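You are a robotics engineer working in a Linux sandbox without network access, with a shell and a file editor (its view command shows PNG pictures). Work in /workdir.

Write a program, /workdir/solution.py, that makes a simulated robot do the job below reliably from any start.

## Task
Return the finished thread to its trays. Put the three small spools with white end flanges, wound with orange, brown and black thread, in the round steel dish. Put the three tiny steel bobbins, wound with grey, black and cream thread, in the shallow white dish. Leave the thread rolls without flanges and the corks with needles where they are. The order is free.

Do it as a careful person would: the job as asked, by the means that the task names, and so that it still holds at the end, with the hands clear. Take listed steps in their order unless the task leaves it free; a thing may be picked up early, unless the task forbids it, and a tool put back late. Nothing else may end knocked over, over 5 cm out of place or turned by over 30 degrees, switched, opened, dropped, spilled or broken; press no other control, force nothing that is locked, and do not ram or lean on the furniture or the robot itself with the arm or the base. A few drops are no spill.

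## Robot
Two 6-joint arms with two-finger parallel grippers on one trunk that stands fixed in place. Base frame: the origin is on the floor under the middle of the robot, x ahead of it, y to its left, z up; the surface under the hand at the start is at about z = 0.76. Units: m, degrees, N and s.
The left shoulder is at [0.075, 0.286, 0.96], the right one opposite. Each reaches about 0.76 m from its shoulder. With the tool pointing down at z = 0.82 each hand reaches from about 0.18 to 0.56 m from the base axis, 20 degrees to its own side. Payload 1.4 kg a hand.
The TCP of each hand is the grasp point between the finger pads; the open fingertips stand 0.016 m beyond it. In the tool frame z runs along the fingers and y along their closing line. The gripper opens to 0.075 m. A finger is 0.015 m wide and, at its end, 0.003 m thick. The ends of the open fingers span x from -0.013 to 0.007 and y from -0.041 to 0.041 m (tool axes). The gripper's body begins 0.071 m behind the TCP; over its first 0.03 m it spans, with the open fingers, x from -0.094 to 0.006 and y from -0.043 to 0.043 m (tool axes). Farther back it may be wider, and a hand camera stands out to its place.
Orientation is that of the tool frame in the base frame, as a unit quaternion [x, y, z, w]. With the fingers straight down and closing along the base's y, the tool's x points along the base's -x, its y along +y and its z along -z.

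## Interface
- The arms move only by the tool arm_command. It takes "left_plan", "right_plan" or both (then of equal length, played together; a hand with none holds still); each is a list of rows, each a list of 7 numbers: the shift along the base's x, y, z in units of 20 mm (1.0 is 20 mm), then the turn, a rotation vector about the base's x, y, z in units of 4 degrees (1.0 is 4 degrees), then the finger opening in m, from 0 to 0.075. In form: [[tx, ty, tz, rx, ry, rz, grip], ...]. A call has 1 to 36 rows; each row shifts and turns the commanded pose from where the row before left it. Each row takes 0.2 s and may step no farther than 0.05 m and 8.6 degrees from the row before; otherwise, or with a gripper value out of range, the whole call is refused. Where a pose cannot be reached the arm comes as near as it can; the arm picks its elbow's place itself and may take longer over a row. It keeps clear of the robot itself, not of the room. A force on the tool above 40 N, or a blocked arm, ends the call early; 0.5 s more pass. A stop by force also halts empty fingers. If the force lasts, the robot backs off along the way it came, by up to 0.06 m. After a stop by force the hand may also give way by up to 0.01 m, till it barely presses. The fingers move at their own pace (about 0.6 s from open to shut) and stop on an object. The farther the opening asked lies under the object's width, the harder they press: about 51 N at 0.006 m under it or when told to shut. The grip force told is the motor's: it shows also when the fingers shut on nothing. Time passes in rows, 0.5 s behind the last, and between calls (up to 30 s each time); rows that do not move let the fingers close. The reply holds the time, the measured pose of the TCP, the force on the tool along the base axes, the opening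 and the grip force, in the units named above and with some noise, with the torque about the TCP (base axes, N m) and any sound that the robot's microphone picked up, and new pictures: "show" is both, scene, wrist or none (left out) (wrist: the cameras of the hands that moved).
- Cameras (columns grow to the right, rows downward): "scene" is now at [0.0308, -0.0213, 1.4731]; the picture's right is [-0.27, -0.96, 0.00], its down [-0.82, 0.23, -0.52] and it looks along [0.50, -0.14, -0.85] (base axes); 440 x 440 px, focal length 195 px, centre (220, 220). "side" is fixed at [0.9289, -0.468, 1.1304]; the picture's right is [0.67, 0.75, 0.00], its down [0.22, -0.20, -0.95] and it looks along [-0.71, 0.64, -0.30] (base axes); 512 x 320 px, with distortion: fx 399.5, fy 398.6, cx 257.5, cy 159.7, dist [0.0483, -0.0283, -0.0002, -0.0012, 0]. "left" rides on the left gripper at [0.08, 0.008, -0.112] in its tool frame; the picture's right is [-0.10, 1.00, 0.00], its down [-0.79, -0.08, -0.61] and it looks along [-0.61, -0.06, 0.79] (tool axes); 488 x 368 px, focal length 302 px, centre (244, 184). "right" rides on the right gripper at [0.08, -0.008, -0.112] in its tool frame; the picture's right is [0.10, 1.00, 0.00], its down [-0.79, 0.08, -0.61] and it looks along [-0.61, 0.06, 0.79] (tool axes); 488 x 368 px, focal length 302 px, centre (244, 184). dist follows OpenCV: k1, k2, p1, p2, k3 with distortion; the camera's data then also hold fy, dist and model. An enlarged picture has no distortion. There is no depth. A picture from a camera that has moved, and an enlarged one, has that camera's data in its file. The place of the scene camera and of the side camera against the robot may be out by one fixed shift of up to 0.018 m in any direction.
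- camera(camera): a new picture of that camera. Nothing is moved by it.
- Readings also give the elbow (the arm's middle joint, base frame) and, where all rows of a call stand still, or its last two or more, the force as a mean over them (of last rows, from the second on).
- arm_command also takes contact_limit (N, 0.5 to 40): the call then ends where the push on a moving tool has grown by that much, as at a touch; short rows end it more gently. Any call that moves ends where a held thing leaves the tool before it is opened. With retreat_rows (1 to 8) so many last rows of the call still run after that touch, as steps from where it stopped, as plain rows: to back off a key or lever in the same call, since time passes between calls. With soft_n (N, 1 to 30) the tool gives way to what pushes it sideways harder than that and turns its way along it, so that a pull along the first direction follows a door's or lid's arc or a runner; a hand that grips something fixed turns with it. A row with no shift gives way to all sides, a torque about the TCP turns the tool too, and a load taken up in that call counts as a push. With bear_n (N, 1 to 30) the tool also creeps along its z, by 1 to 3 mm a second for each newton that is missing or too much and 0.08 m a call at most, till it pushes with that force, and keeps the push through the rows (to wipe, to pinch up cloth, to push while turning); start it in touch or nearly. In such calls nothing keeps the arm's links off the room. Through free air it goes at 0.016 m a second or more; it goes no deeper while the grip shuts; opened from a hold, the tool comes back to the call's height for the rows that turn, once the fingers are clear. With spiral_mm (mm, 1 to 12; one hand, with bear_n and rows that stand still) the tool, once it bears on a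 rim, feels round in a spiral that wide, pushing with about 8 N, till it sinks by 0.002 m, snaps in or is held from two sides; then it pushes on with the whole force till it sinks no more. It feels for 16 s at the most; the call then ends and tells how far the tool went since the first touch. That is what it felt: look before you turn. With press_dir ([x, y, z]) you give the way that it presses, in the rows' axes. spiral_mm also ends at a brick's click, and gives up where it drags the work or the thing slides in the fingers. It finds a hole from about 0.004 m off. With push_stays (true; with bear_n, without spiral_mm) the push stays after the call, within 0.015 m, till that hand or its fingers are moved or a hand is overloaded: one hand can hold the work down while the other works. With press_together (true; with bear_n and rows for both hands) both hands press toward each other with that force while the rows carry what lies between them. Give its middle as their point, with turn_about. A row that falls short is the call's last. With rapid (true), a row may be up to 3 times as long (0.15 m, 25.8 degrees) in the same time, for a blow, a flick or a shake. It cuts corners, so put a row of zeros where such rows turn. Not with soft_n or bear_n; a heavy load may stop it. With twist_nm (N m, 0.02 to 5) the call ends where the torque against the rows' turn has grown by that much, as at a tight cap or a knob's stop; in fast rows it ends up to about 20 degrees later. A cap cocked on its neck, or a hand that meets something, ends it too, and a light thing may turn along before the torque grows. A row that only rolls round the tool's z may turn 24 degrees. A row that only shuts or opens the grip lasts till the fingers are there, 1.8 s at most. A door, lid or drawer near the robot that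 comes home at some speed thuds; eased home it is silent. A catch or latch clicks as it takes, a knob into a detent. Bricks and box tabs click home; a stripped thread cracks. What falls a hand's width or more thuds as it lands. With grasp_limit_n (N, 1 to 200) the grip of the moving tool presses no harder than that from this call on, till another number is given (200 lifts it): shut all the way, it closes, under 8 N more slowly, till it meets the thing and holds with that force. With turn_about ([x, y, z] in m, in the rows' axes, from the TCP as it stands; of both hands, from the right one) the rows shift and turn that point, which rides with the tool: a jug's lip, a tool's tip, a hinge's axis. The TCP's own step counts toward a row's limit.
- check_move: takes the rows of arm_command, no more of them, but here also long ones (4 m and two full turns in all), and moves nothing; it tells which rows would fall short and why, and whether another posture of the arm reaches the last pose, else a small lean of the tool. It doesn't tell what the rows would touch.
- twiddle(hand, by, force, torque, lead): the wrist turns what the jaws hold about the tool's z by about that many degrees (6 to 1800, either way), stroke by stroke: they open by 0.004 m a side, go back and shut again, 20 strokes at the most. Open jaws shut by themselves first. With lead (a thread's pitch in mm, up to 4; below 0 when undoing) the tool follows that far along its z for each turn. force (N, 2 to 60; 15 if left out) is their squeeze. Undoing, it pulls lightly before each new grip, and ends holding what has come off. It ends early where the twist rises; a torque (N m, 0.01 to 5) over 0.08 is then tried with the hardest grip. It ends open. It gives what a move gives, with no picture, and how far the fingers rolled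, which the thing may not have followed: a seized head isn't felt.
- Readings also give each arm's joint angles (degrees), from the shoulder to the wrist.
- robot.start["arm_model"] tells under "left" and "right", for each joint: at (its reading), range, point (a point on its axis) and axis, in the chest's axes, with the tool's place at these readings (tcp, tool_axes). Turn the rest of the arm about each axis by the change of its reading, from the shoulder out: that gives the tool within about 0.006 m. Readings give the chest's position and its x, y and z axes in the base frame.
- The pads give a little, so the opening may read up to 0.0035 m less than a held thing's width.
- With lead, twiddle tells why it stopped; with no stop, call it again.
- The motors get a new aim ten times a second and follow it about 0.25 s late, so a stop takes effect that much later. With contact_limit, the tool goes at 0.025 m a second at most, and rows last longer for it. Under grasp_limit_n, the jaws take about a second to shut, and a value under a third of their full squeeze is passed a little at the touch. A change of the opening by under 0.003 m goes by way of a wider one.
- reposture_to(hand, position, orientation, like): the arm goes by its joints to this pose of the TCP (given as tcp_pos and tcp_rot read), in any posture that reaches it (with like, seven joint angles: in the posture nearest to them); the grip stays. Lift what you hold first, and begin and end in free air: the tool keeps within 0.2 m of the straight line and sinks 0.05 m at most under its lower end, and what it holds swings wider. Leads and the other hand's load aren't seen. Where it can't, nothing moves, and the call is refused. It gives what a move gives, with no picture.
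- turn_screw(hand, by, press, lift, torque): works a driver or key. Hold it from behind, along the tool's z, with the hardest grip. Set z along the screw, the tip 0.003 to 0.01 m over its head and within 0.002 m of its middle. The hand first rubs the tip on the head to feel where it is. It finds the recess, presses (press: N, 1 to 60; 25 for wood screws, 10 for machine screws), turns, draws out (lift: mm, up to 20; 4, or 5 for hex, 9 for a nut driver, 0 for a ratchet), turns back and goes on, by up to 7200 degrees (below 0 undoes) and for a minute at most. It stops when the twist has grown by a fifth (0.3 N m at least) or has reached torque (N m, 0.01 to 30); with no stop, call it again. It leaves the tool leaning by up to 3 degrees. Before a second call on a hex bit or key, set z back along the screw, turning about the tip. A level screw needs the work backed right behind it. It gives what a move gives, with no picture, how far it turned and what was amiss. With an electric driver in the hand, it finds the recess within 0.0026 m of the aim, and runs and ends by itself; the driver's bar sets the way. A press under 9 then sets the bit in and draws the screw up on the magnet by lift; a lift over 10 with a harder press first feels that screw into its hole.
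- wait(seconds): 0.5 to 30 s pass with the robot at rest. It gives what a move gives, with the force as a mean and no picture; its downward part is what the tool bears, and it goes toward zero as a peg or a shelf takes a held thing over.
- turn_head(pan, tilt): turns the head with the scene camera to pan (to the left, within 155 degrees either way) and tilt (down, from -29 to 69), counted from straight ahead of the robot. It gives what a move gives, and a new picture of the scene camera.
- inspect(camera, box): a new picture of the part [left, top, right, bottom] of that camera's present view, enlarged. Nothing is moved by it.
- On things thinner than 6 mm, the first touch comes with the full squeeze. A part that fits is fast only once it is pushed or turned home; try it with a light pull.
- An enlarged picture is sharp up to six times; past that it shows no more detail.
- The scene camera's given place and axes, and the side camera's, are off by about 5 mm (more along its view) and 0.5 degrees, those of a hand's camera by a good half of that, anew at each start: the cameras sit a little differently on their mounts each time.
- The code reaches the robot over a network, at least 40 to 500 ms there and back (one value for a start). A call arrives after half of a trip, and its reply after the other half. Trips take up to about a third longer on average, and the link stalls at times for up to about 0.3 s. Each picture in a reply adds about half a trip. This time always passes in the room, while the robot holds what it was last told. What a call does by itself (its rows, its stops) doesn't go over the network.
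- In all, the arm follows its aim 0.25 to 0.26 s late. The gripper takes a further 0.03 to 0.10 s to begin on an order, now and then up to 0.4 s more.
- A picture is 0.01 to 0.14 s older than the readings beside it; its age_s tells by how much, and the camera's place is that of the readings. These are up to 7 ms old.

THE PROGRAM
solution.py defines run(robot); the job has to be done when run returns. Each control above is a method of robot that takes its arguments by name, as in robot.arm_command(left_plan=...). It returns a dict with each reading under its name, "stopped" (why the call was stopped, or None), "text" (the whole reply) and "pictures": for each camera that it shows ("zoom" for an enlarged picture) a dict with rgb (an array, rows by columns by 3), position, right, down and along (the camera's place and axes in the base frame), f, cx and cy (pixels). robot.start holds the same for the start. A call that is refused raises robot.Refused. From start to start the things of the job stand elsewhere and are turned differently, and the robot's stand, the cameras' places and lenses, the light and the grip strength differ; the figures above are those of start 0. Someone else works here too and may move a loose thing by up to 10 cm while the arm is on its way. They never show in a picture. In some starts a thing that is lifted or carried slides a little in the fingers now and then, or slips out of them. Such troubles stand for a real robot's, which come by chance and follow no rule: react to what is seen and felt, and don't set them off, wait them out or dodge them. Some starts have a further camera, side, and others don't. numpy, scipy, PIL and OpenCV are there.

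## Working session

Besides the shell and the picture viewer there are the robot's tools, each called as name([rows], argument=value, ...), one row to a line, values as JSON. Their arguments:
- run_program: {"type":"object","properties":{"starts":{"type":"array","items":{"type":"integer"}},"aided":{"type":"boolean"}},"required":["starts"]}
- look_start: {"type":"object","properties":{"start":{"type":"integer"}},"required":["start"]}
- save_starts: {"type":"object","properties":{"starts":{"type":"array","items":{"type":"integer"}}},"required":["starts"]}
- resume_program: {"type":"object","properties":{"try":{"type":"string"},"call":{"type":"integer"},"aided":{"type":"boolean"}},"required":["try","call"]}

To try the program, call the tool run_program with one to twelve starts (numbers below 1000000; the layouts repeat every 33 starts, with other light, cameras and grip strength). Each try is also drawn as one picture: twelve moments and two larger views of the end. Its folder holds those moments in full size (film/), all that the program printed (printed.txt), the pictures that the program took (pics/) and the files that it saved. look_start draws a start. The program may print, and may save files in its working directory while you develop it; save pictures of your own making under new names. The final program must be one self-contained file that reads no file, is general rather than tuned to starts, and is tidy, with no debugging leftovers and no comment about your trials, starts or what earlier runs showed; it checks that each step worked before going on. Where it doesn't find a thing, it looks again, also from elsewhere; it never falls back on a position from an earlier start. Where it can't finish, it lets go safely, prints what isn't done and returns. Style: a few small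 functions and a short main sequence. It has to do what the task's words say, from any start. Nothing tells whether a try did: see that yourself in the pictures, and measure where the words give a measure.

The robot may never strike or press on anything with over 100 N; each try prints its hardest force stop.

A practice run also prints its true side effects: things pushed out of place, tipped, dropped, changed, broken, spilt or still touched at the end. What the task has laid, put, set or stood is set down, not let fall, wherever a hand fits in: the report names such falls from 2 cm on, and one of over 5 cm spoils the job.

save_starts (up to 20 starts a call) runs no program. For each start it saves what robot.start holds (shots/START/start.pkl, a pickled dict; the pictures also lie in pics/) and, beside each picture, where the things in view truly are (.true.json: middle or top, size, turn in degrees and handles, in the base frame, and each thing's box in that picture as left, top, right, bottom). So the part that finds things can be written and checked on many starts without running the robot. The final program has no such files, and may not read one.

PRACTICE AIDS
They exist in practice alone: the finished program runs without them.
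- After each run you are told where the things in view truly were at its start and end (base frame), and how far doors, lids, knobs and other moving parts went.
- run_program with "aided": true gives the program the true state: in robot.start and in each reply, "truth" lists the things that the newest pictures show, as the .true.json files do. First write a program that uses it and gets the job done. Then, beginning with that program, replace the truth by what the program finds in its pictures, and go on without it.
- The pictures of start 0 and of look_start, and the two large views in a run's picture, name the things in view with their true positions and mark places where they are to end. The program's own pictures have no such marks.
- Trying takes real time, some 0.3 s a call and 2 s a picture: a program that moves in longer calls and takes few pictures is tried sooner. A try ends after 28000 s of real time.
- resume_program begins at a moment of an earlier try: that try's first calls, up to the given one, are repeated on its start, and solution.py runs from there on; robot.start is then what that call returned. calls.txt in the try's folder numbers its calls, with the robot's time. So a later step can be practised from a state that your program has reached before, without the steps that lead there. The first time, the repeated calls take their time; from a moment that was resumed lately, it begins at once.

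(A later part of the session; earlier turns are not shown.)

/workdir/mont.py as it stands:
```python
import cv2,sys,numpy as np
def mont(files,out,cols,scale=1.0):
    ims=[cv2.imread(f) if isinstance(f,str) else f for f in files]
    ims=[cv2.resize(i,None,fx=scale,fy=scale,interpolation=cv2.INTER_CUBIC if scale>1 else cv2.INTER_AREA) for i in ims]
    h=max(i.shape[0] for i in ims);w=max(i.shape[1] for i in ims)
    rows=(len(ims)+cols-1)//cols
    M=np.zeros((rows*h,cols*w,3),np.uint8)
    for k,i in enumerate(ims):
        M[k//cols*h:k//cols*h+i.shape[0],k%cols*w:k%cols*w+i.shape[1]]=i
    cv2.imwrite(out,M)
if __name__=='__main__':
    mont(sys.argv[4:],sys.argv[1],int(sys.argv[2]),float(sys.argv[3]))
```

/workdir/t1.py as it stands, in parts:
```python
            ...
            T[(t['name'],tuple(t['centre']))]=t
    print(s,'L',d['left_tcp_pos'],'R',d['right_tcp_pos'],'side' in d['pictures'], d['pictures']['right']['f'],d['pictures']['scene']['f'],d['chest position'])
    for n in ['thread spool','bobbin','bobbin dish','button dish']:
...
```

View /workdir/v/a.png

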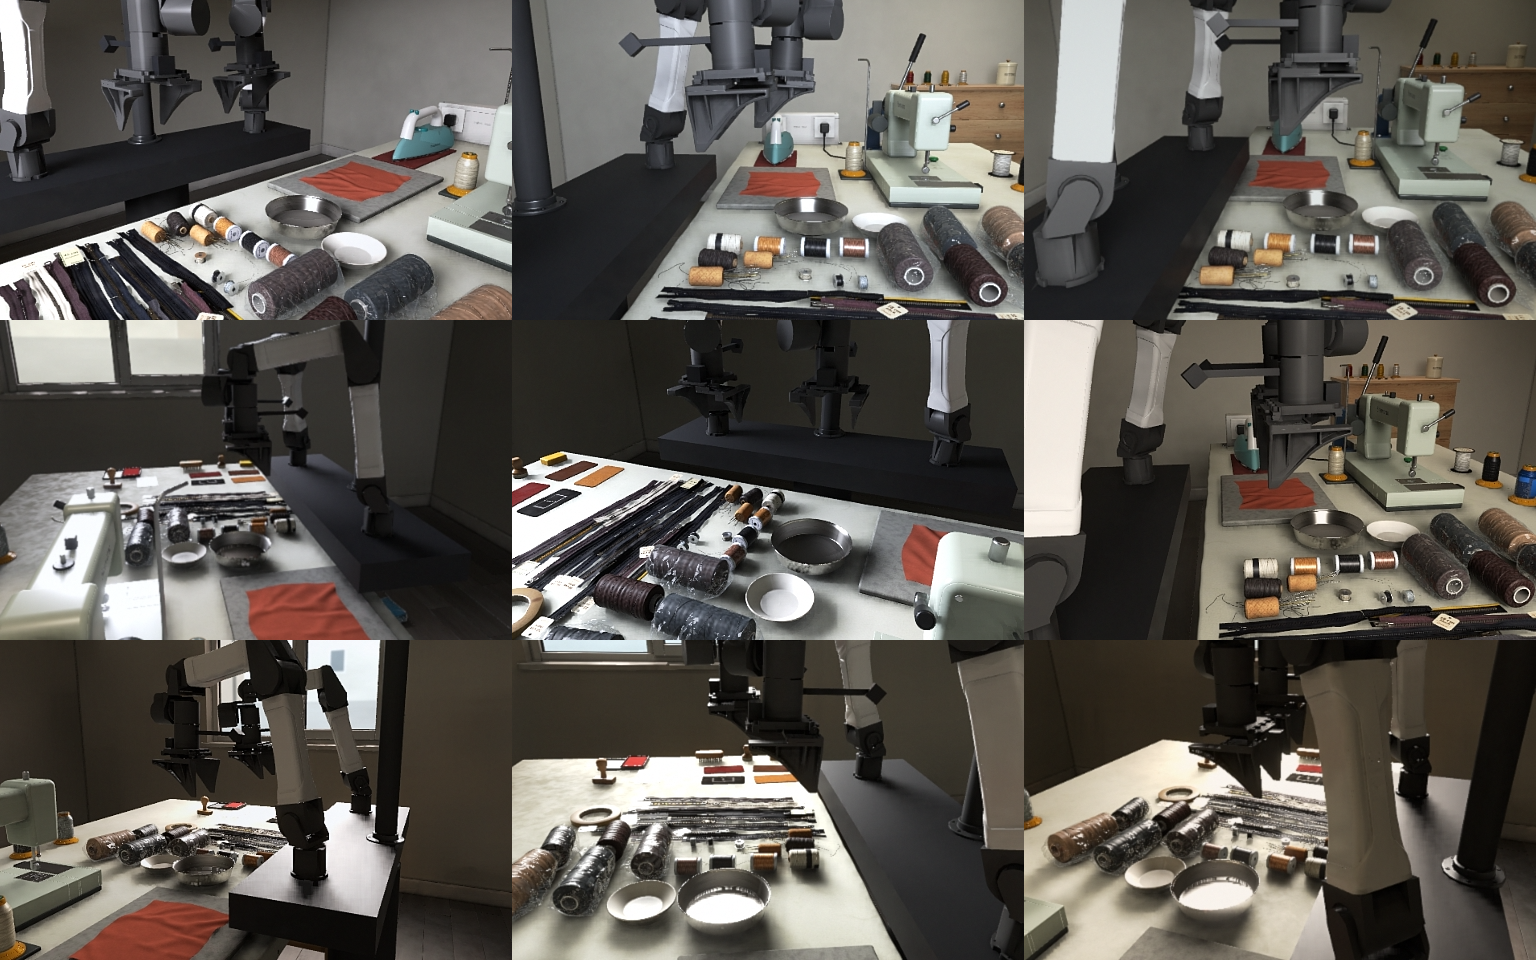

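View /workdir/v/b.png

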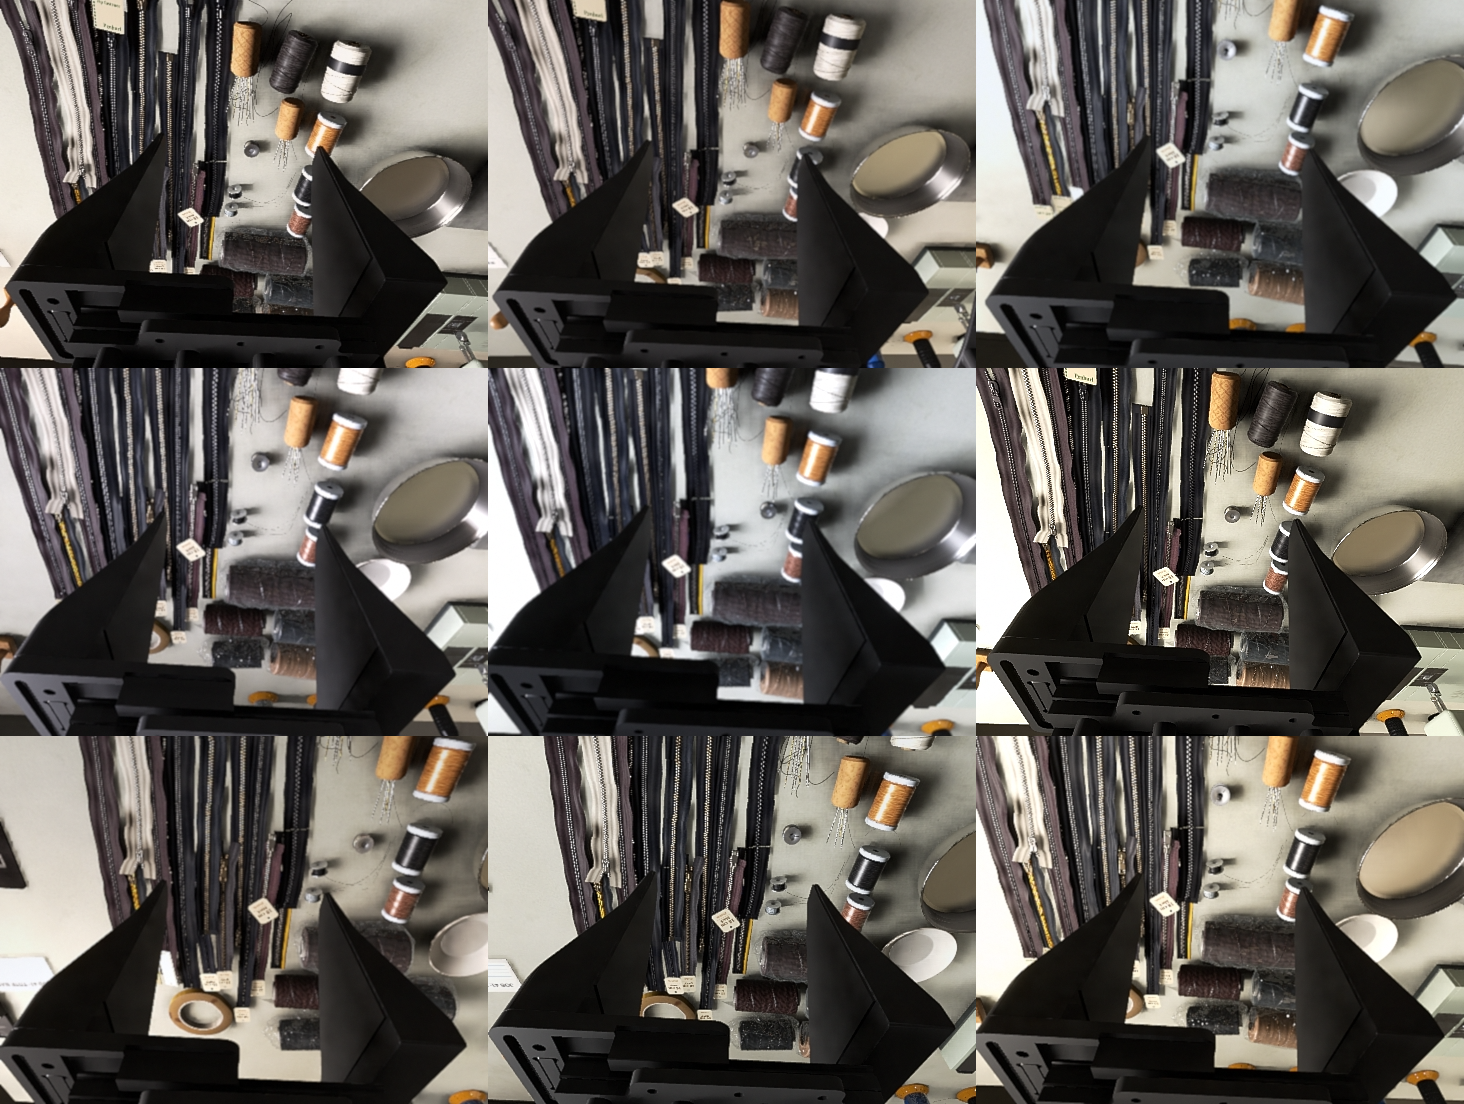

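```bash
cd /workdir; cat > solution.py <<'E'
import numpy as np, pickle, time
from scipy.spatial.transform import Rotation as Rot
LOG=[]
def rec(tag,r):
    LOG.append((tag,r)); return r
def pose(r,h): return np.array(r[h+'_tcp_pos']),Rot.from_quat(r[h+'_tcp_rot'])
DOWN=Rot.from_quat([0,1,0,0])
def rows(p,R,p2,R2,g,step=0.03):
    d=p2-p; w=(R2*R.inv()).as_rotvec(degrees=True)
    n=int(max(np.linalg.norm(d)/step,np.linalg.norm(w)/7))+1
    return [[*(d/n/0.02),*(w/n/4),g]]*n
def run(robot):
    r=rec('start',robot.start)
    print(r.keys()); print(r.get('truth'))
    for h,s in(('left',1),('right',-1)):
        R=Rot.from_euler('z',s*20,degrees=True)*DOWN
        r=rec('park',robot.reposture_to(hand=h,position=[0.25,s*0.38,1.0],orientation=list(R.as_quat())))
        print(r['text'])
    r=rec('head',robot.turn_head(pan=0,tilt=60)); print(r['text'])
    for box in ([160,160,280,280],[184,184,257,257],[220,190,280,250]):
        r=rec('zoom',robot.inspect(camera='scene',box=box)); print(r['text']); print(r.keys())
        print({k:(v if k!='rgb' else v.shape) for k,v in r['pictures']['zoom'].items()})
    r=robot.wait(seconds=0.5)
    for tgt,yaw,tilt in (([0.36,-0.12,0.92],0,0),([0.38,-0.14,0.86],0,0),([0.40,-0.14,0.83],0,0),([0.46,-0.14,0.84],0,10),([0.45,-0.05,0.86],0,10),([0.45,0.05,0.90],40,20),([0.45,-0.1,0.88],90,0)):
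        R=Rot.from_euler('z',yaw,degrees=True)*Rot.from_euler('y',-tilt,degrees=True)*DOWN
        p,R0=pose(r,'right')
        t=time.time()
        r=rec('move',robot.arm_command(right_plan=rows(p,R0,np.array(tgt),R,0.05),show='wrist'))
        print(tgt,R.as_quat(),time.time()-t); print(r['text'])
        rec('zoom',robot.inspect(camera='scene',box=[170,160,280,270]))
    rec('side',robot.camera(camera='side'))
    r2=rec('zoomw',robot.inspect(camera='right',box=[180,60,320,200]))
    print({k:(v if k!='rgb' else v.shape) for k,v in r2['pictures']['zoom'].items()})
    print(robot.check_move(right_plan=[[10,10,-3,0,0,0,0.05]]))
    pickle.dump(LOG,open('log.pkl','wb'))
E
```

```text
(no output)
```

run_program(starts=[0], aided=true)

```text
start 0: the program ran to its end; ended at 21 s after 24 calls; force stops 0; side effects: none; picture: runs/003_start0/film.png
truly, at the start (base frame, m): thread spool middle [0.382, -0.053, 0.777], turned -96.0 degrees; bobbin dish middle [0.455, 0.08, 0.781], turned -90.0 degrees; thread spool middle [0.526, -0.048, 0.777], turned -94.0 degrees; thread spool middle [0.461, -0.053, 0.777], turned -96.0 degrees; bobbin middle [0.527, -0.156, 0.77], turned -86.0 degrees; button dish middle [0.59, 0.06, 0.772], turned -90.0 degrees; bobbin middle [0.491, -0.154, 0.77], turned -75.0 degrees; bobbin middle [0.419, -0.139, 0.766], turned 147.0 degrees; sewing needle middle [0.346, -0.161, 0.787], turned 56.0 degrees; sewing needle middle [0.341, -0.152, 0.785], turned 57.0 degrees; sewing needle middle [0.344, -0.166, 0.781], turned 56.0 degrees; printed needle cork middle [0.295, -0.161, 0.775], turned 64.0 degrees; sewing needle middle [0.339, -0.171, 0.779], turned 57.0 degrees; sewing needle middle [0.345, -0.158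, 0.78], turned 56.0 degrees; linen thread roll middle [0.302, -0.112, 0.777], turned -102.0 degrees; sewing needle middle [0.344, -0.148, 0.777], turned 57.0 degrees
truly, at the end (base frame, m): thread spool middle [0.382, -0.053, 0.777], turned -96.0 degrees; bobbin dish middle [0.455, 0.08, 0.781], turned -90.0 degrees; thread spool middle [0.526, -0.048, 0.777], turned -94.0 degrees; thread spool middle [0.461, -0.053, 0.777], turned -96.0 degrees; bobbin middle [0.527, -0.156, 0.77], turned -86.0 degrees; button dish middle [0.59, 0.06, 0.772], turned -90.0 degrees; bobbin middle [0.491, -0.154, 0.77], turned -75.0 degrees; bobbin middle [0.419, -0.139, 0.766], turned 147.0 degrees; sewing needle middle [0.408, -0.098, 0.785], turned 43.0 degrees; sewing needle middle [0.407, -0.104, 0.785], turned 43.0 degrees; sewing needle middle [0.409, -0.094, 0.777], turned 43.0 degrees; sewing needle middle [0.403, -0.1, 0.779], turned 46.0 degrees; sewing needle middle [0.407, -0.106, 0.775], turned 42.0 degrees; sewing needle middle [0.404, -0.097, 0.771], turned 45.0 degrees; thread end middle [0.421, -0.08, 0.76]; thread end middle [0.498, -0.103, 0.76]
truly, parts that move: zip tape turns from 0 (shut) to 100 (open) degrees: 0 at the start, 0 to 0 on the way, 0 at the end; zip pull turns from 0 (shut) to 165 (open) degrees: -0 at the start, -0 to -0 on the way, -0 at the end; zip slider slides from 0 (shut) to 364 (open) mm: -0 at the start, -0 to -0 on the way, -0 at the end; zip pull turns from 0 (shut) to 165 (open) degrees: -0 at the start, -0 to -0 on the way, -0 at the end; zip tape turns from 0 (shut) to 100 (open) degrees: -0 at the start, -0 to -0 on the way, -0 at the end; zip tape turns from 0 (shut) to 100 (open) degrees: 0 at the start, 0 to 0 on the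 way, 0 at the end; zip slider slides from 0 (shut) to 312 (open) mm: -0 at the start, -0 to -0 on the way, -0 at the end; zip pull turns from 0 (shut) to 165 (open) degrees: -0 at the start, -0 to -0 on the way, -0 at the end
s at the shoulder); short by 0.234 m and 0.0 degrees; no clear posture reaches the last pose from here)', 'truth': [{'name': 'thread spool', 'centre': [0.382, -0.053, 0.777], 'size': [0.034, 0.034, 0.051], 'yaw': -96.0, 'tilt': 90, 'foot_top_z': [0.76, 0.794]}, {'name': 'bobbin dish', 'centre': [0.455, 0.08, 0.781], 'size': [0.15, 0.146, 0.042], 'yaw': -90.0, 'tilt': 0, 'foot_top_z': [0.76, 0.802]}, {'name': 'thread spool', 'centre': [0.526, -0.048, 0.777], 'size': [0.034, 0.034, 0.048], 'yaw': -94.0, 'tilt': 90, 'foot_top_z': [0.76, 0.794]}, {'name': 'thread spool', 'centre': [0.461, -0.053, 0.777], 'size': [0.034, 0.034, 0.049], 'yaw': -96.0, 'tilt': 90, 'foot_top_z': [0.76, 0.794]}, {'name': 'bobbin', 'centre': [0.527, -0.156, 0.77], 'size': [0.021, 0.021, 0.011], 'yaw': -86.0, 'tilt': 90, 'foot_top_z': [0.76, 0.781]}, {'name': 'button dish', 'centre': [0.59, 0.06, 0.772], 'size': [0.11, 0.11, 0.024], 'yaw': -90.0, 'tilt': 0, 'foot_top_z': [0.76, 0.784]}, {'name': 'bobbin', 'centre': [0.491, -0.154, 0.77], 'size': [0.021, 0.021, 0.011], 'yaw': -75.0, 'tilt': 90, 'foot_top_z': [0.76, 0.781]}, {'name': 'bobbin', 'centre': [0.419, -0.139, 0.766], 'size': [0.021, 0.021, 0.011], 'yaw': 147.0, 'tilt': 0, 'foot_top_z': [0.76, 0.771]}, {'name': 'sewing needle', 'centre': [0.408, -0.098, 0.785], 'size': [0.011, 0.005, 0.05], 'yaw': 43.0, 'tilt': 90, 'foot_top_z': [0.779, 0.791]}, {'name': 'sewing needle', 'centre': [0.407, -0.104, 0.785], 'size': [0.008, 0.003, 0.049], 'yaw': 43.0, 'tilt': 90, 'foot_top_z': [0.781, 0.789]}, {'name': 'sewing needle', 'centre':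 [0.409, -0.094, 0.777], 'size': [0.008, 0.005, 0.052], 'yaw': 43.0, 'tilt': 90, 'foot_top_z': [0.773, 0.781]}, {'name': 'sewing needle', 'centre': [0.403, -0.1, 0.779], 'size': [0.005, 0.007, 0.039], 'yaw': 46.0, 'tilt': 90, 'foot_top_z': [0.777, 0.782]}, {'name': 'sewing needle', 'centre': [0.407, -0.106, 0.775], 'size': [0.005, 0.007, 0.048], 'yaw': 42.0, 'tilt': 90, 'foot_top_z': [0.773, 0.778]}, {'name': 'sewing needle', 'centre': [0.404, -0.097, 0.771], 'size': [0.002, 0.006, 0.042], 'yaw': 45.0, 'tilt': 90, 'foot_top_z': [0.77, 0.773]}, {'name': 'thread end', 'centre': [0.421, -0.08, 0.76], 'corners': [[0.443, -0.066, 0.76], [0.443, -0.066, 0.76], [0.397, -0.092, 0.76], [0.397, -0.092, 0.76]], 'top_z': 0.76}, {'name': 'thread end', 'centre': [0.498, -0.103, 0.76], 'corners': [[0.515, -0.118, 0.76], [0.483, -0.079, 0.76], [0.46, -0.075, 0.76], [0.498, -0.145, 0.764]], 'top_z': 0.764}], 'pictures': {}}
```

```bash
cd /workdir/runs/003_start0; ls . pics film; cut -c1-420 printed.txt | grep -v -e '^chest' -e elbow -e ft_torque -e '^left_' -e finger_force -e gripper_width| head -120; cat calls.txt | cut -c1-200
```

```text
.:
calls.txt
film
film.png
log.pkl
pics
printed.txt
solution.py

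film:
00_0s.png
01_0s.png
02_4s.png
03_4s.png
04_4s.png
05_10s.png
06_10s.png
07_17s.png
08_17s.png
09_17s.png
10_21s.png
11_21s.png

pics:
000_left.json
000_left.png
000_right.json
000_right.png
000_scene.json
000_scene.png
000_side.json
000_side.png
003_scene.json
003_scene.png
004_zoom.json
004_zoom.png
005_zoom.json
005_zoom.png
006_zoom.json
006_zoom.png
008_right.json
008_right.png
009_zoom.json
009_zoom.png
010_right.json
010_right.png
012_zoom.json
012_zoom.png
013_right.json
013_right.png
014_zoom.json
014_zoom.png
015_right.json
015_right.png
016_zoom.json
016_zoom.png
017_right.json
017_right.png
018_zoom.json
018_zoom.png
019_right.json
019_right.png
021_zoom.json
021_zoom.png
022_right.json
022_right.png
023_zoom.json
023_zoom.png
024_side.json
024_side.png
025_zoom.json
025_zoom.png
[{'name': 'thread spool', 'centre': [0.382, -0.053, 0.777], 'size': [0.034, 0.034, 0.051], 'yaw': -96.0, 'tilt': 90, 'foot_top_z': [0.76, 0.794]}, {'name': 'bobbin dish', 'centre': [0.455, 0.08, 0.781], 'size': [0.15, 0.146, 0.042], 'yaw': -90.0, 'tilt': 0, 'foot_top_z': [0.76, 0.802]}, {'name': 'thread spool', 'centre': [0.526, -0.048, 0.777], 'size': [0.034, 0.034, 0.048], 'yaw': -94.0, 'tilt': 90, 'foot_top_z': [0
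time_s: 1.5
right_tcp_pos: [0.2911, -0.1615, 0.9933]
right_tcp_rot: [0.0, 1.0, 0.004, 0.0]
right_force: [1.1, 0.5, -0.6]
right_joint angles: [26.5, 7.7, 0.0, 93.3, 78.8, 89.7, 26.5]
head pan, tilt: [-15.5, 58.4]
time_s: 2.9
right_tcp_pos: [0.253, -0.3822, 0.9994]
right_tcp_rot: [0.172, 0.985, -0.005, 0.001]
right_force: [6.2, -0.6, 2.1]
right_joint angles: [-22.1, -4.2, 0.0, 104.2, 79.8, 90.5, -2.3]
head pan, tilt: [-15.5, 58.4]
time_s: 4.3
right_tcp_pos: [0.2527, -0.382, 0.9993]
right_tcp_rot: [0.172, 0.985, -0.004, 0.0]
right_force: [3.1, -0.1, 2.2]
right_joint angles: [-22.1, -4.2, 0.0, 104.2, 79.8, 90.5, -2.3]
head pan, tilt: [0.0, 60.0]
3.67 times; it has an f, cx and cy of its own
dict_keys(['stopped', 'text', '3.67 times; it has an f, cx and cy of its own', 'truth', 'pictures'])
{'position': array([ 0.0315, -0.    ,  1.471 ]), 'right': array([ 5.e-04, -1.e+00,  0.e+00]), 'down': array([-8.656e-01, -4.000e-04, -5.007e-01]), 'along': array([ 5.007e-01,  2.000e-04, -8.656e-01]), 'f': 716.3, 'cx': 220.0, 'cy': 220.0, 'age_s': 0.023, 'rgb': (440, 440, 3)}
6.03 times; it has an f, cx and cy of its own
dict_keys(['stopped', 'text', '6.03 times; it has an f, cx and cy of its own', 'truth', 'pictures'])
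{'position': array([ 0.0315, -0.    ,  1.471 ]), 'right': array([ 5.e-04, -1.e+00,  0.e+00]), 'down': array([-8.656e-01, -4.000e-04, -5.007e-01]), 'along': array([ 5.007e-01,  2.000e-04, -8.656e-01]), 'f': 1177.4, 'cx': 217.0, 'cy': 217.0, 'age_s': 0.052, 'rgb': (440, 440, 3)}
7.33 times; it has an f, cx and cy of its own
dict_keys(['stopped', 'text', '7.33 times; it has an f, cx and cy of its own', 'truth', 'pictures'])
{'position': array([ 0.0315, -0.    ,  1.471 ]), 'right': array([ 5.e-04, -1.e+00,  0.e+00]), 'down': array([-8.656e-01, -4.000e-04, -5.007e-01]), 'along': array([ 5.007e-01,  2.000e-04, -8.656e-01]), 'f': 1432.5, 'cx': 0.0, 'cy': 220.0, 'age_s': 0.038, 'rgb': (440, 440, 3)}
[0.36, -0.12, 0.92] [0. 1. 0. 0.] 1.5536341667175293
time_s: 8.8
right_tcp_pos: [0.3544, -0.1195, 0.9223]
right_tcp_rot: [0.001, 1.0, 0.006, 0.001]
right_force: [-7.5, -5.4, -1.4]
right_joint angles: [27.8, 25.2, 0.0, 86.8, 67.6, 89.4, 28.0]
right joints allow a turn about the tool's z of: [90.0, -150.0]
head pan, tilt: [0.0, 60.0]
[0.38, -0.14, 0.86] [0. 1. 0. 0.] 0.8987610340118408
time_s: 10.3
right_tcp_pos: [0.3836, -0.1351, 0.8629]
right_tcp_rot: [0.001, 1.0, 0.004, 0.002]
right_force: [-0.1, 0.6, 2.0]
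right_joint angles: [24.0, 32.5, 0.0, 89.5, 57.6, 89.7, 24.2]
right joints allow a turn about the tool's z of: [90.0, -150.0]
head pan, tilt: [0.0, 60.0]
[0.4, -0.14, 0.83] [0. 1. 0. 0.] 0.7934823036193848
time_s: 11.7
right_tcp_pos: [0.3959, -0.1416, 0.8285]
right_tcp_rot: [0.002, 1.0, -0.003, -0.004]
right_force: [-5.5, -1.6, 1.2]
right_joint angles: [22.7, 38.0, 0.0, 89.1, 53.5, 90.1, 22.9]
right joints allow a turn about the tool's z of: [90.0, -140.0]
head pan, tilt: [0.0, 60.0]
[0.46, -0.14, 0.84] [0.         0.9961947  0.         0.08715574] 1.0184903144836426
time_s: 13.2
right_tcp_pos: [0.4594, -0.1382, 0.8406]
right_tcp_rot: [-0.001, 0.996, 0.002, 0.088]
right_force: [-8.0, -3.0, 0.3]
right_joint angles: [21.3, 40.5, 0.0, 80.8, 49.3, 93.5, 20.9]
right joints allow a turn about the tool's z of: [100.0, -140.0]
head pan, tilt: [0.0, 60.0]
[0.45, -0.05, 0.86] [0.         0.9961947  0.         0.08715574] 0.9496972560882568
time_s: 15.0
right_tcp_pos: [0.4545, -0.0541, 0.8605]
right_tcp_rot: [-0.003, 0.996, -0.001, 0.087]
right_force: [-9.8, -6.6, -0.9]
right_joint angles: [31.1, 48.0, 0.0, 63.0, 60.5, 95.3, 30.4]
right joints allow a turn about the tool's z of: [80.0, -150.0]
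head pan, tilt: [0.0, 60.0]
[0.45, 0.05, 0.9] [-0.33682409  0.92541658  0.05939117  0.16317591] 1.1719748973846436
time_s: 17.1
right_tcp_pos: [0.4527, 0.0474, 0.8996]
right_tcp_rot: [-0.33, 0.927, 0.056, 0.171]
right_force: [5.2, 4.9, 1.1]
right_joint angles: [41.8, 52.4, 0.0, 47.1, 59.9, 91.4, 2.3]
right joints allow a turn about the tool's z of: [120.0, -120.0]
head pan, tilt: [0.0, 60.0]
[0.45, -0.1, 0.88] [-0.70710678  0.70710678  0.          0.        ] 1.4104254245758057
time_s: 19.7
right_tcp_pos: [0.4462, -0.0945, 0.871]
right_tcp_rot: [0.71, -0.705, -0.001, 0.01]
right_force: [2.7, 2.7, -0.2]
right_joint angles: [32.9, 47.1, 0.0, 63.2, 70.8, 90.1, -57.5]
right joints allow a turn about the tool's z of: [180.0, -60.0]
head pan, tilt: [0.0, 60.0]
{'position': array([ 0.4562, -0.1737,  0.9835]), 'right': array([-0.9943, -0.1051,  0.0199]), 'down': array([-0.0721,  0.7965,  0.6003]), 'along': array([-0.0789,  0.5954, -0.7995]), 'f': 793.1, 'cx': 228.2, 'cy': 325.9, 'age_s': 0.027, 'rgb': (368, 488, 3)}
{'stopped': None, 'text': 'right hand would fall short: row 1 (row 1: joint 4 at its end (1 is at the shoulder); short by 0.234 m and 0.0 degrees; no clear posture reaches the last pose from here)', 'right hand would fall short': 'row 1 (row 1: joint 4 at its end (1 is at the shoulder); short by 0.234 m and 0.0 degrees; no clear posture reaches the last pose from here)', 'truth': [{'name': 'thread spool', 'centre': [
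1 1.5 s reposture_to
2 2.9 s reposture_to
3 4.3 s turn_head
4 4.5 s inspect
5 4.7 s inspect
6 4.9 s inspect
7 6.1 s wait
8 8.8 s arm_command
9 9.0 s inspect
10 10.3 s arm_command
11 10.6 s inspect
12 11.7 s arm_command
13 11.9 s inspect
14 13.2 s arm_command
15 13.5 s inspect
16 15.0 s arm_command
17 15.2 s inspect
18 17.1 s arm_command
19 17.4 s inspect
20 19.7 s arm_command
21 19.9 s inspect
22 20.1 s camera
23 20.4 s inspect
24 20.6 s check_move
```

View /workdir/runs/003_start0/film.png

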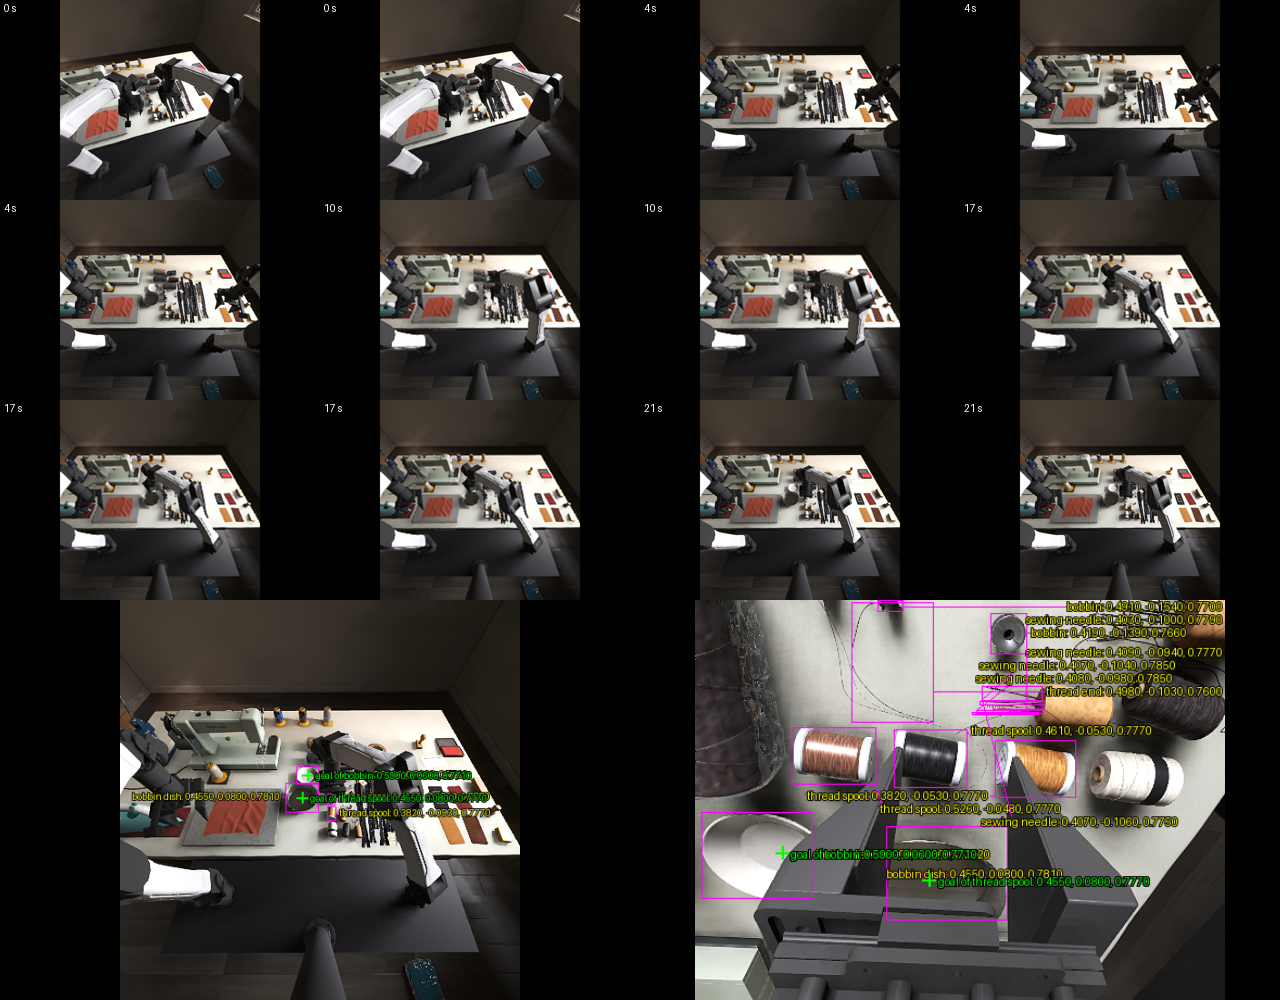

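```bash
cd /workdir; P=runs/003_start0/pics; python mont.py v/a.png 2 1.7 $P/004_zoom.png $P/005_zoom.png $P/006_zoom.png $P/024_side.png; python mont.py v/b.png 3 1 $P/0{08,10,13,15,17,19,22}_right.png $P/025_zoom.png $P/014_zoom.png
```

```text
(no output)
```

View /workdir/v/a.png

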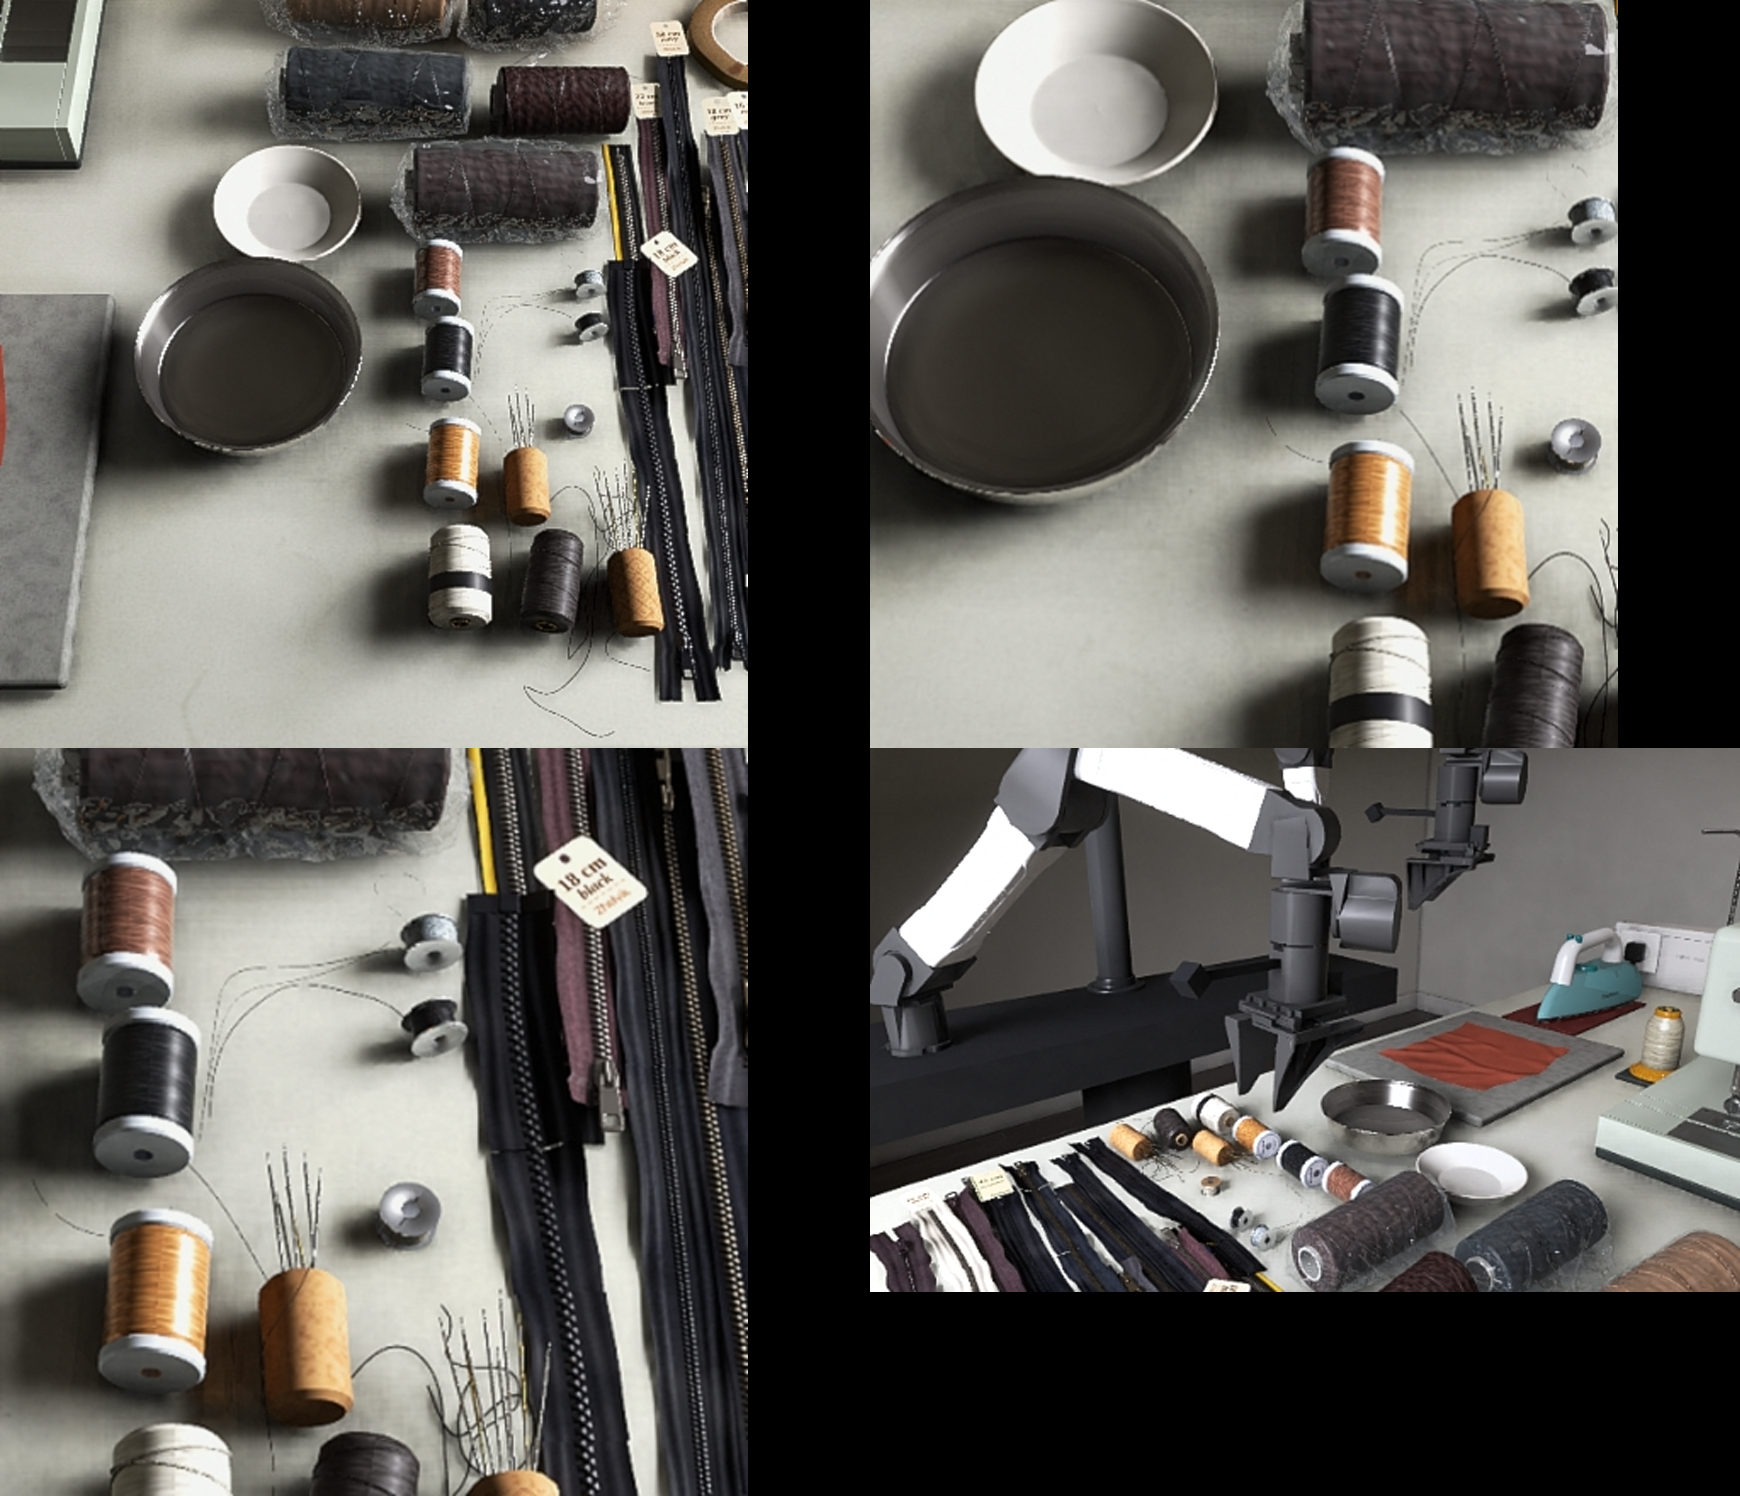

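View /workdir/v/b.png

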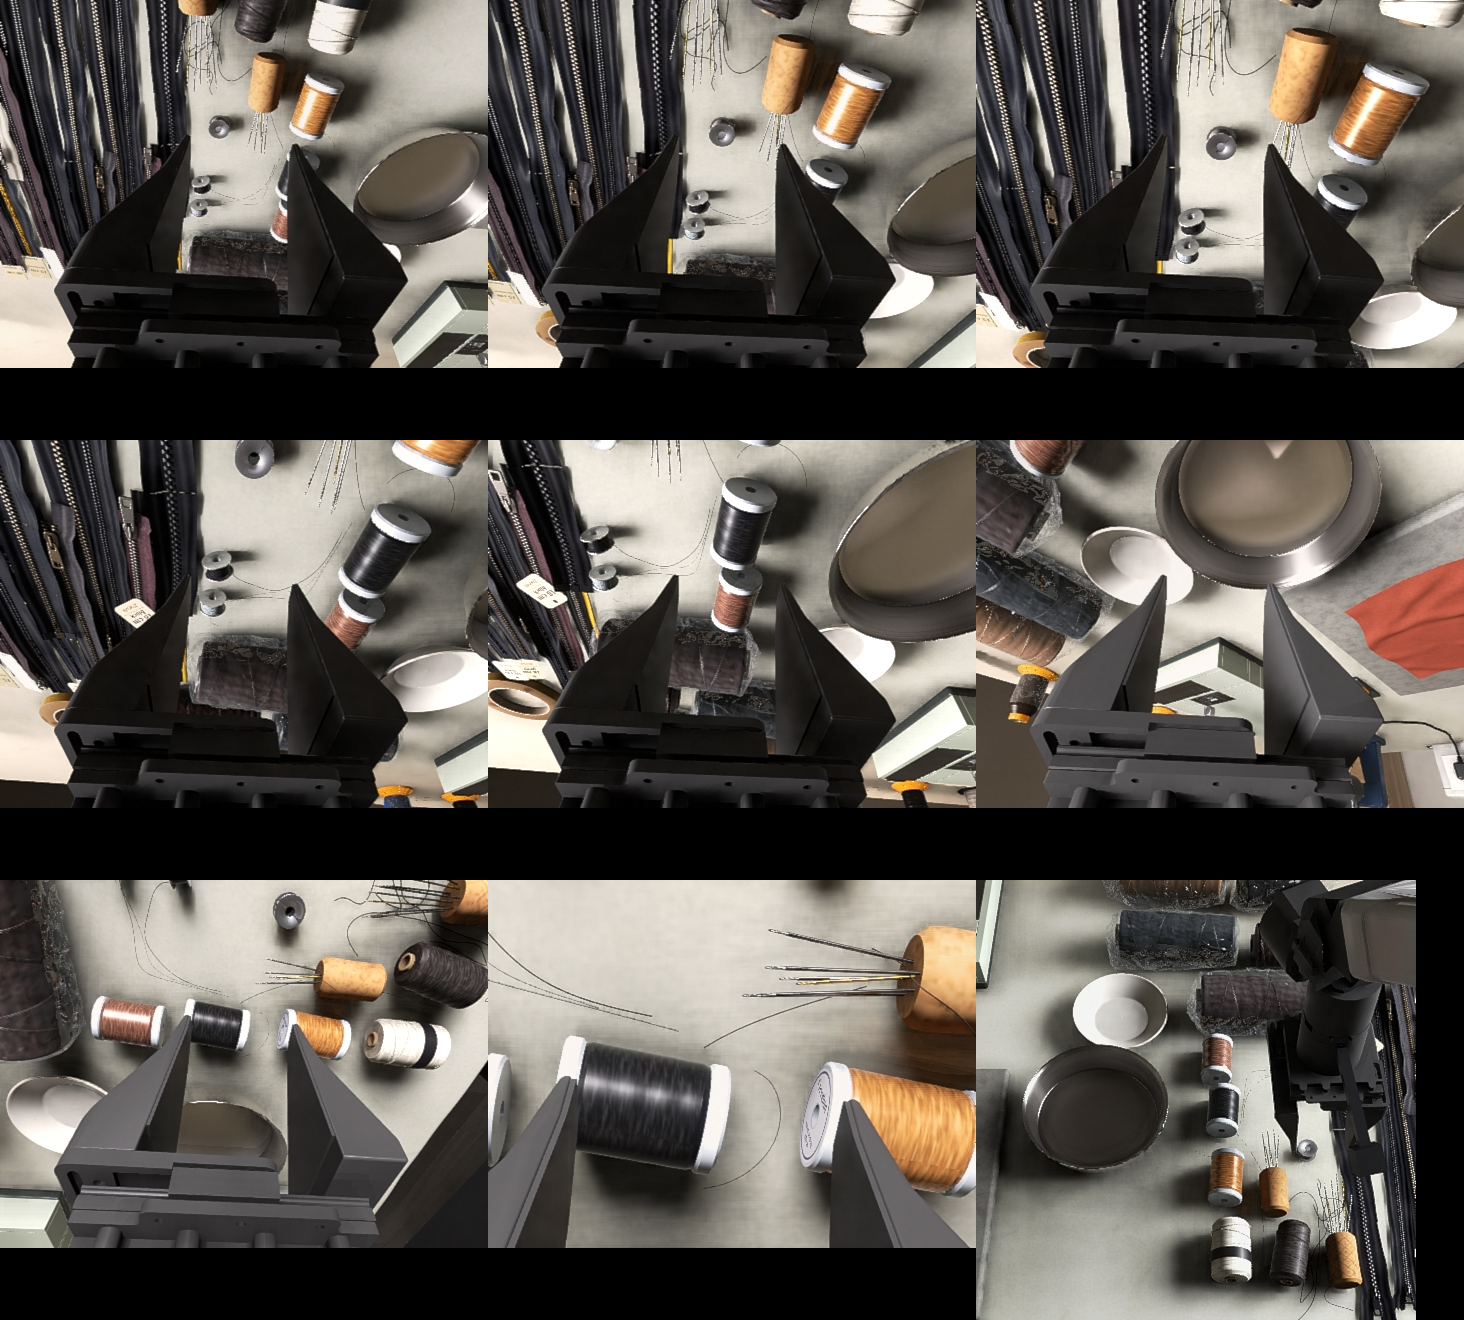

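```bash
cd /workdir; cat > dev.py <<'E'
import numpy as np, pickle, cv2
from scipy.spatial.transform import Rotation as Rot
from scipy.optimize import least_squares
np.set_printoptions(precision=4,suppress=True,linewidth=170)
def camR(p): return np.array([p['right'],p['down'],p['along']]).T
def proj(p,X,R=None,t=None):
    R=camR(p) if R is None else R; t=p['position'] if t is None else t
    c=(X-t)@R
    return c[...,:2]/c[...,2:]*p['f']+[p['cx'],p['cy']]
def thing_pts(t):
    c=np.array(t['centre']); a=np.linspace(0,2*np.pi,90)
    n=t['name']
    if n in('thread spool','bobbin'):
        r=t['size'][0]/2 if n=='thread spool' else 0.0104;L=t['size'][2]/2
        if t['tilt']>45:
            y=np.radians(t['yaw']+90); ax=np.array([np.cos(y),np.sin(y),0]); u=np.array([0,0,1.])
        else: ax=np.array([0,0,1.]);u=np.array([1.,0,0])
        v=np.cross(ax,u); ring=r*(np.cos(a)[:,None]*u+np.sin(a)[:,None]*v)
        return np.vstack([c+ring+L*ax,c+ring-L*ax])
    if n=='button dish':
        ring=np.c_[np.cos(a),np.sin(a),0*a]
        return np.vstack([c+ring*.055+[0,0,.012],c+ring*.032-[0,0,.012]])
def true_cam(p,things):
    H,W=p['rgb'].shape[:2]
    obs=[(thing_pts(t),np.array(t['box'],float)) for t in things if 'box' in t and thing_pts(t) is not None]
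    R0=camR(p);t0=p['position']
    def res(x):
        R=Rot.from_rotvec(x[:3]).as_matrix()@R0;o=[]
        for X,b in obs:
            uv=proj(p,X,R,t0+x[3:]); e=np.r_[uv.min(0),uv.max(0)]-b
            ok=(b>1)&(b<[W-1,H-1,W-1,H-1])
            if ok.all():o.append(e)
        return np.concatenate(o+[x[:3]/0.2,x[3:]/0.05])
    s=least_squares(res,np.zeros(6),loss='cauchy',f_scale=1.5,x_scale=[.01]*3+[.002]*3)
    return s.x,s.fun
E
cat > t2.py <<'E'
from dev import *
L=pickle.load(open('runs/003_start0/log.pkl','rb'))
for tag,r in L:
    if tag=='move':
        print(r['truth'][:2]); print(r['pictures']['right'].keys());break
import json
for s in range(12):
    d=pickle.load(open(f'shots/{s}/start.pkl','rb'))
    for h in('right','left'):
        p=d['pictures'][h]
        x,f=true_cam(p,json.load(open(f'shots/{s}/pics/000_{h}.true.json'))['things'])
        tcp=np.array(d[h+'_tcp_pos']); tt=p['position']+x[3:]+Rot.from_rotvec(x[:3]).apply(tcp-p['position'])
        print(s,h,np.degrees(x[:3]).round(1),(x[3:]*1e3).round(1),((tt-tcp)*1e3).round(1),len(f)-6,np.median(abs(f[:-6])).round(2))
E
python t2.py
```

```text
[{'name': 'thread spool', 'centre': [0.382, -0.053, 0.777], 'size': [0.034, 0.034, 0.051], 'yaw': -96.0, 'tilt': 90, 'foot_top_z': [0.76, 0.794]}, {'name': 'bobbin dish', 'centre': [0.455, 0.08, 0.781], 'size': [0.15, 0.146, 0.042], 'yaw': -90.0, 'tilt': 0, 'foot_top_z': [0.76, 0.802]}]
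dict_keys(['position', 'right', 'down', 'along', 'f', 'cx', 'cy', 'age_s', 'rgb'])
0 right [-0.2  0.7  1.7] [ 5.3 -6.1 10.6] [ 3.6 -4.2  9.6] 24 0.42
0 left [ 2.8 -1.3 -0.3] [ 2.2  3.1 -3.7] [ 4.6  8.  -2.2] 20 0.4
1 right [ 3.  -1.9 -1.3] [-10.    5.4   1.9] [-6.1  9.2  5.1] 28 0.35
1 left [0.6 2.9 3.6] [ 5.9 -2.1  1.1] [ 0.5  4.1 -3. ] 28 0.37
2 right [-1.4  0.1  0.2] [ 5.8 -4.9 -0.2] [ 5.6 -7.3 -0.5] 28 0.3
2 left [-0.8 -0.4  6.1] [-11.5 -13.8   5.5] [-10.1  -6.6   6.2] 28 0.38
3 right [ 1.9 -1.8 -0.4] [-9.   2.8 -3. ] [-5.5  5.8 -0.1] 28 0.41
3 left [-0.2  1.6 -3.4] [4.  6.5 8.1] [0.3 1.3 5.9] 28 0.29
4 right [-1.1  1.8 -2. ] [8.1 1.2 3.8] [ 4.7 -3.6  1.1] 28 0.31
4 left [1.  0.6 1.6] [-1.7 -2.5  3.1] [-2.6  1.6  2.2] 28 0.43
5 right [ 1.6 -1.4  1.6] [-5.  -1.7  4.6] [-2.6  3.6  6.9] 24 0.41
5 left [ 2.6 -1.8 -0. ] [-0.1 -6.  -4.8] [ 3.2 -1.  -2.5] 28 0.37
6 right [-3.3  3.9 -5.5] [10.   0.8  2.8] [  2.5 -13.2  -2.8] 24 0.18
6 left [ 1.1 -1.6 -2.7] [-0.9 -0.9 -8.1] [ 1.7 -2.6 -6. ] 24 0.3
7 right [-0.8  2.3 -2. ] [ 7.7 -1.6  4.3] [ 3.4 -6.   1. ] 28 0.31
7 left [ 1.9 -0.7  0.2] [ 2.9 -7.4  1. ] [ 4.3 -3.5  1.8] 28 0.37
8 right [ 0.2 -0.  -0.4] [ 3.8 -1.4 -0.3] [ 3.8 -1.6 -0.3] 28 0.45
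8 left [ 0.2  1.5 -0.2] [3.3 1.6 0.7] [ 0.4  1.7 -1.3] 28 0.38
9 right [-0.4  0.4 -1.8] [4.7 3.  3.1] [ 4.1 -0.2  2.5] 28 0.35
9 left [ 4.1  3.2 -0.6] [6.5 5.1 6.9] [ 0.2 12.4  2.2] 28 0.35
10 right [ 1.3 -4.   1.7] [-8.9  4.9 -1.6] [-1.6  9.8  4.4] 28 0.37
10 left [1.9 2.6 0.7] [2.5 0.5 2.6] [-2.5  5.2 -1.1] 28 0.31
11 right [-1.7  6.4  1.2] [23.  -2.4 24.1] [ 9.9 -4.2 15.6] 28 0.33
11 left [-1.1 -2.5  0.4] [ -9.4 -10.6  -0.3] [ -4.5 -12.2   3.5] 28 0.28
```

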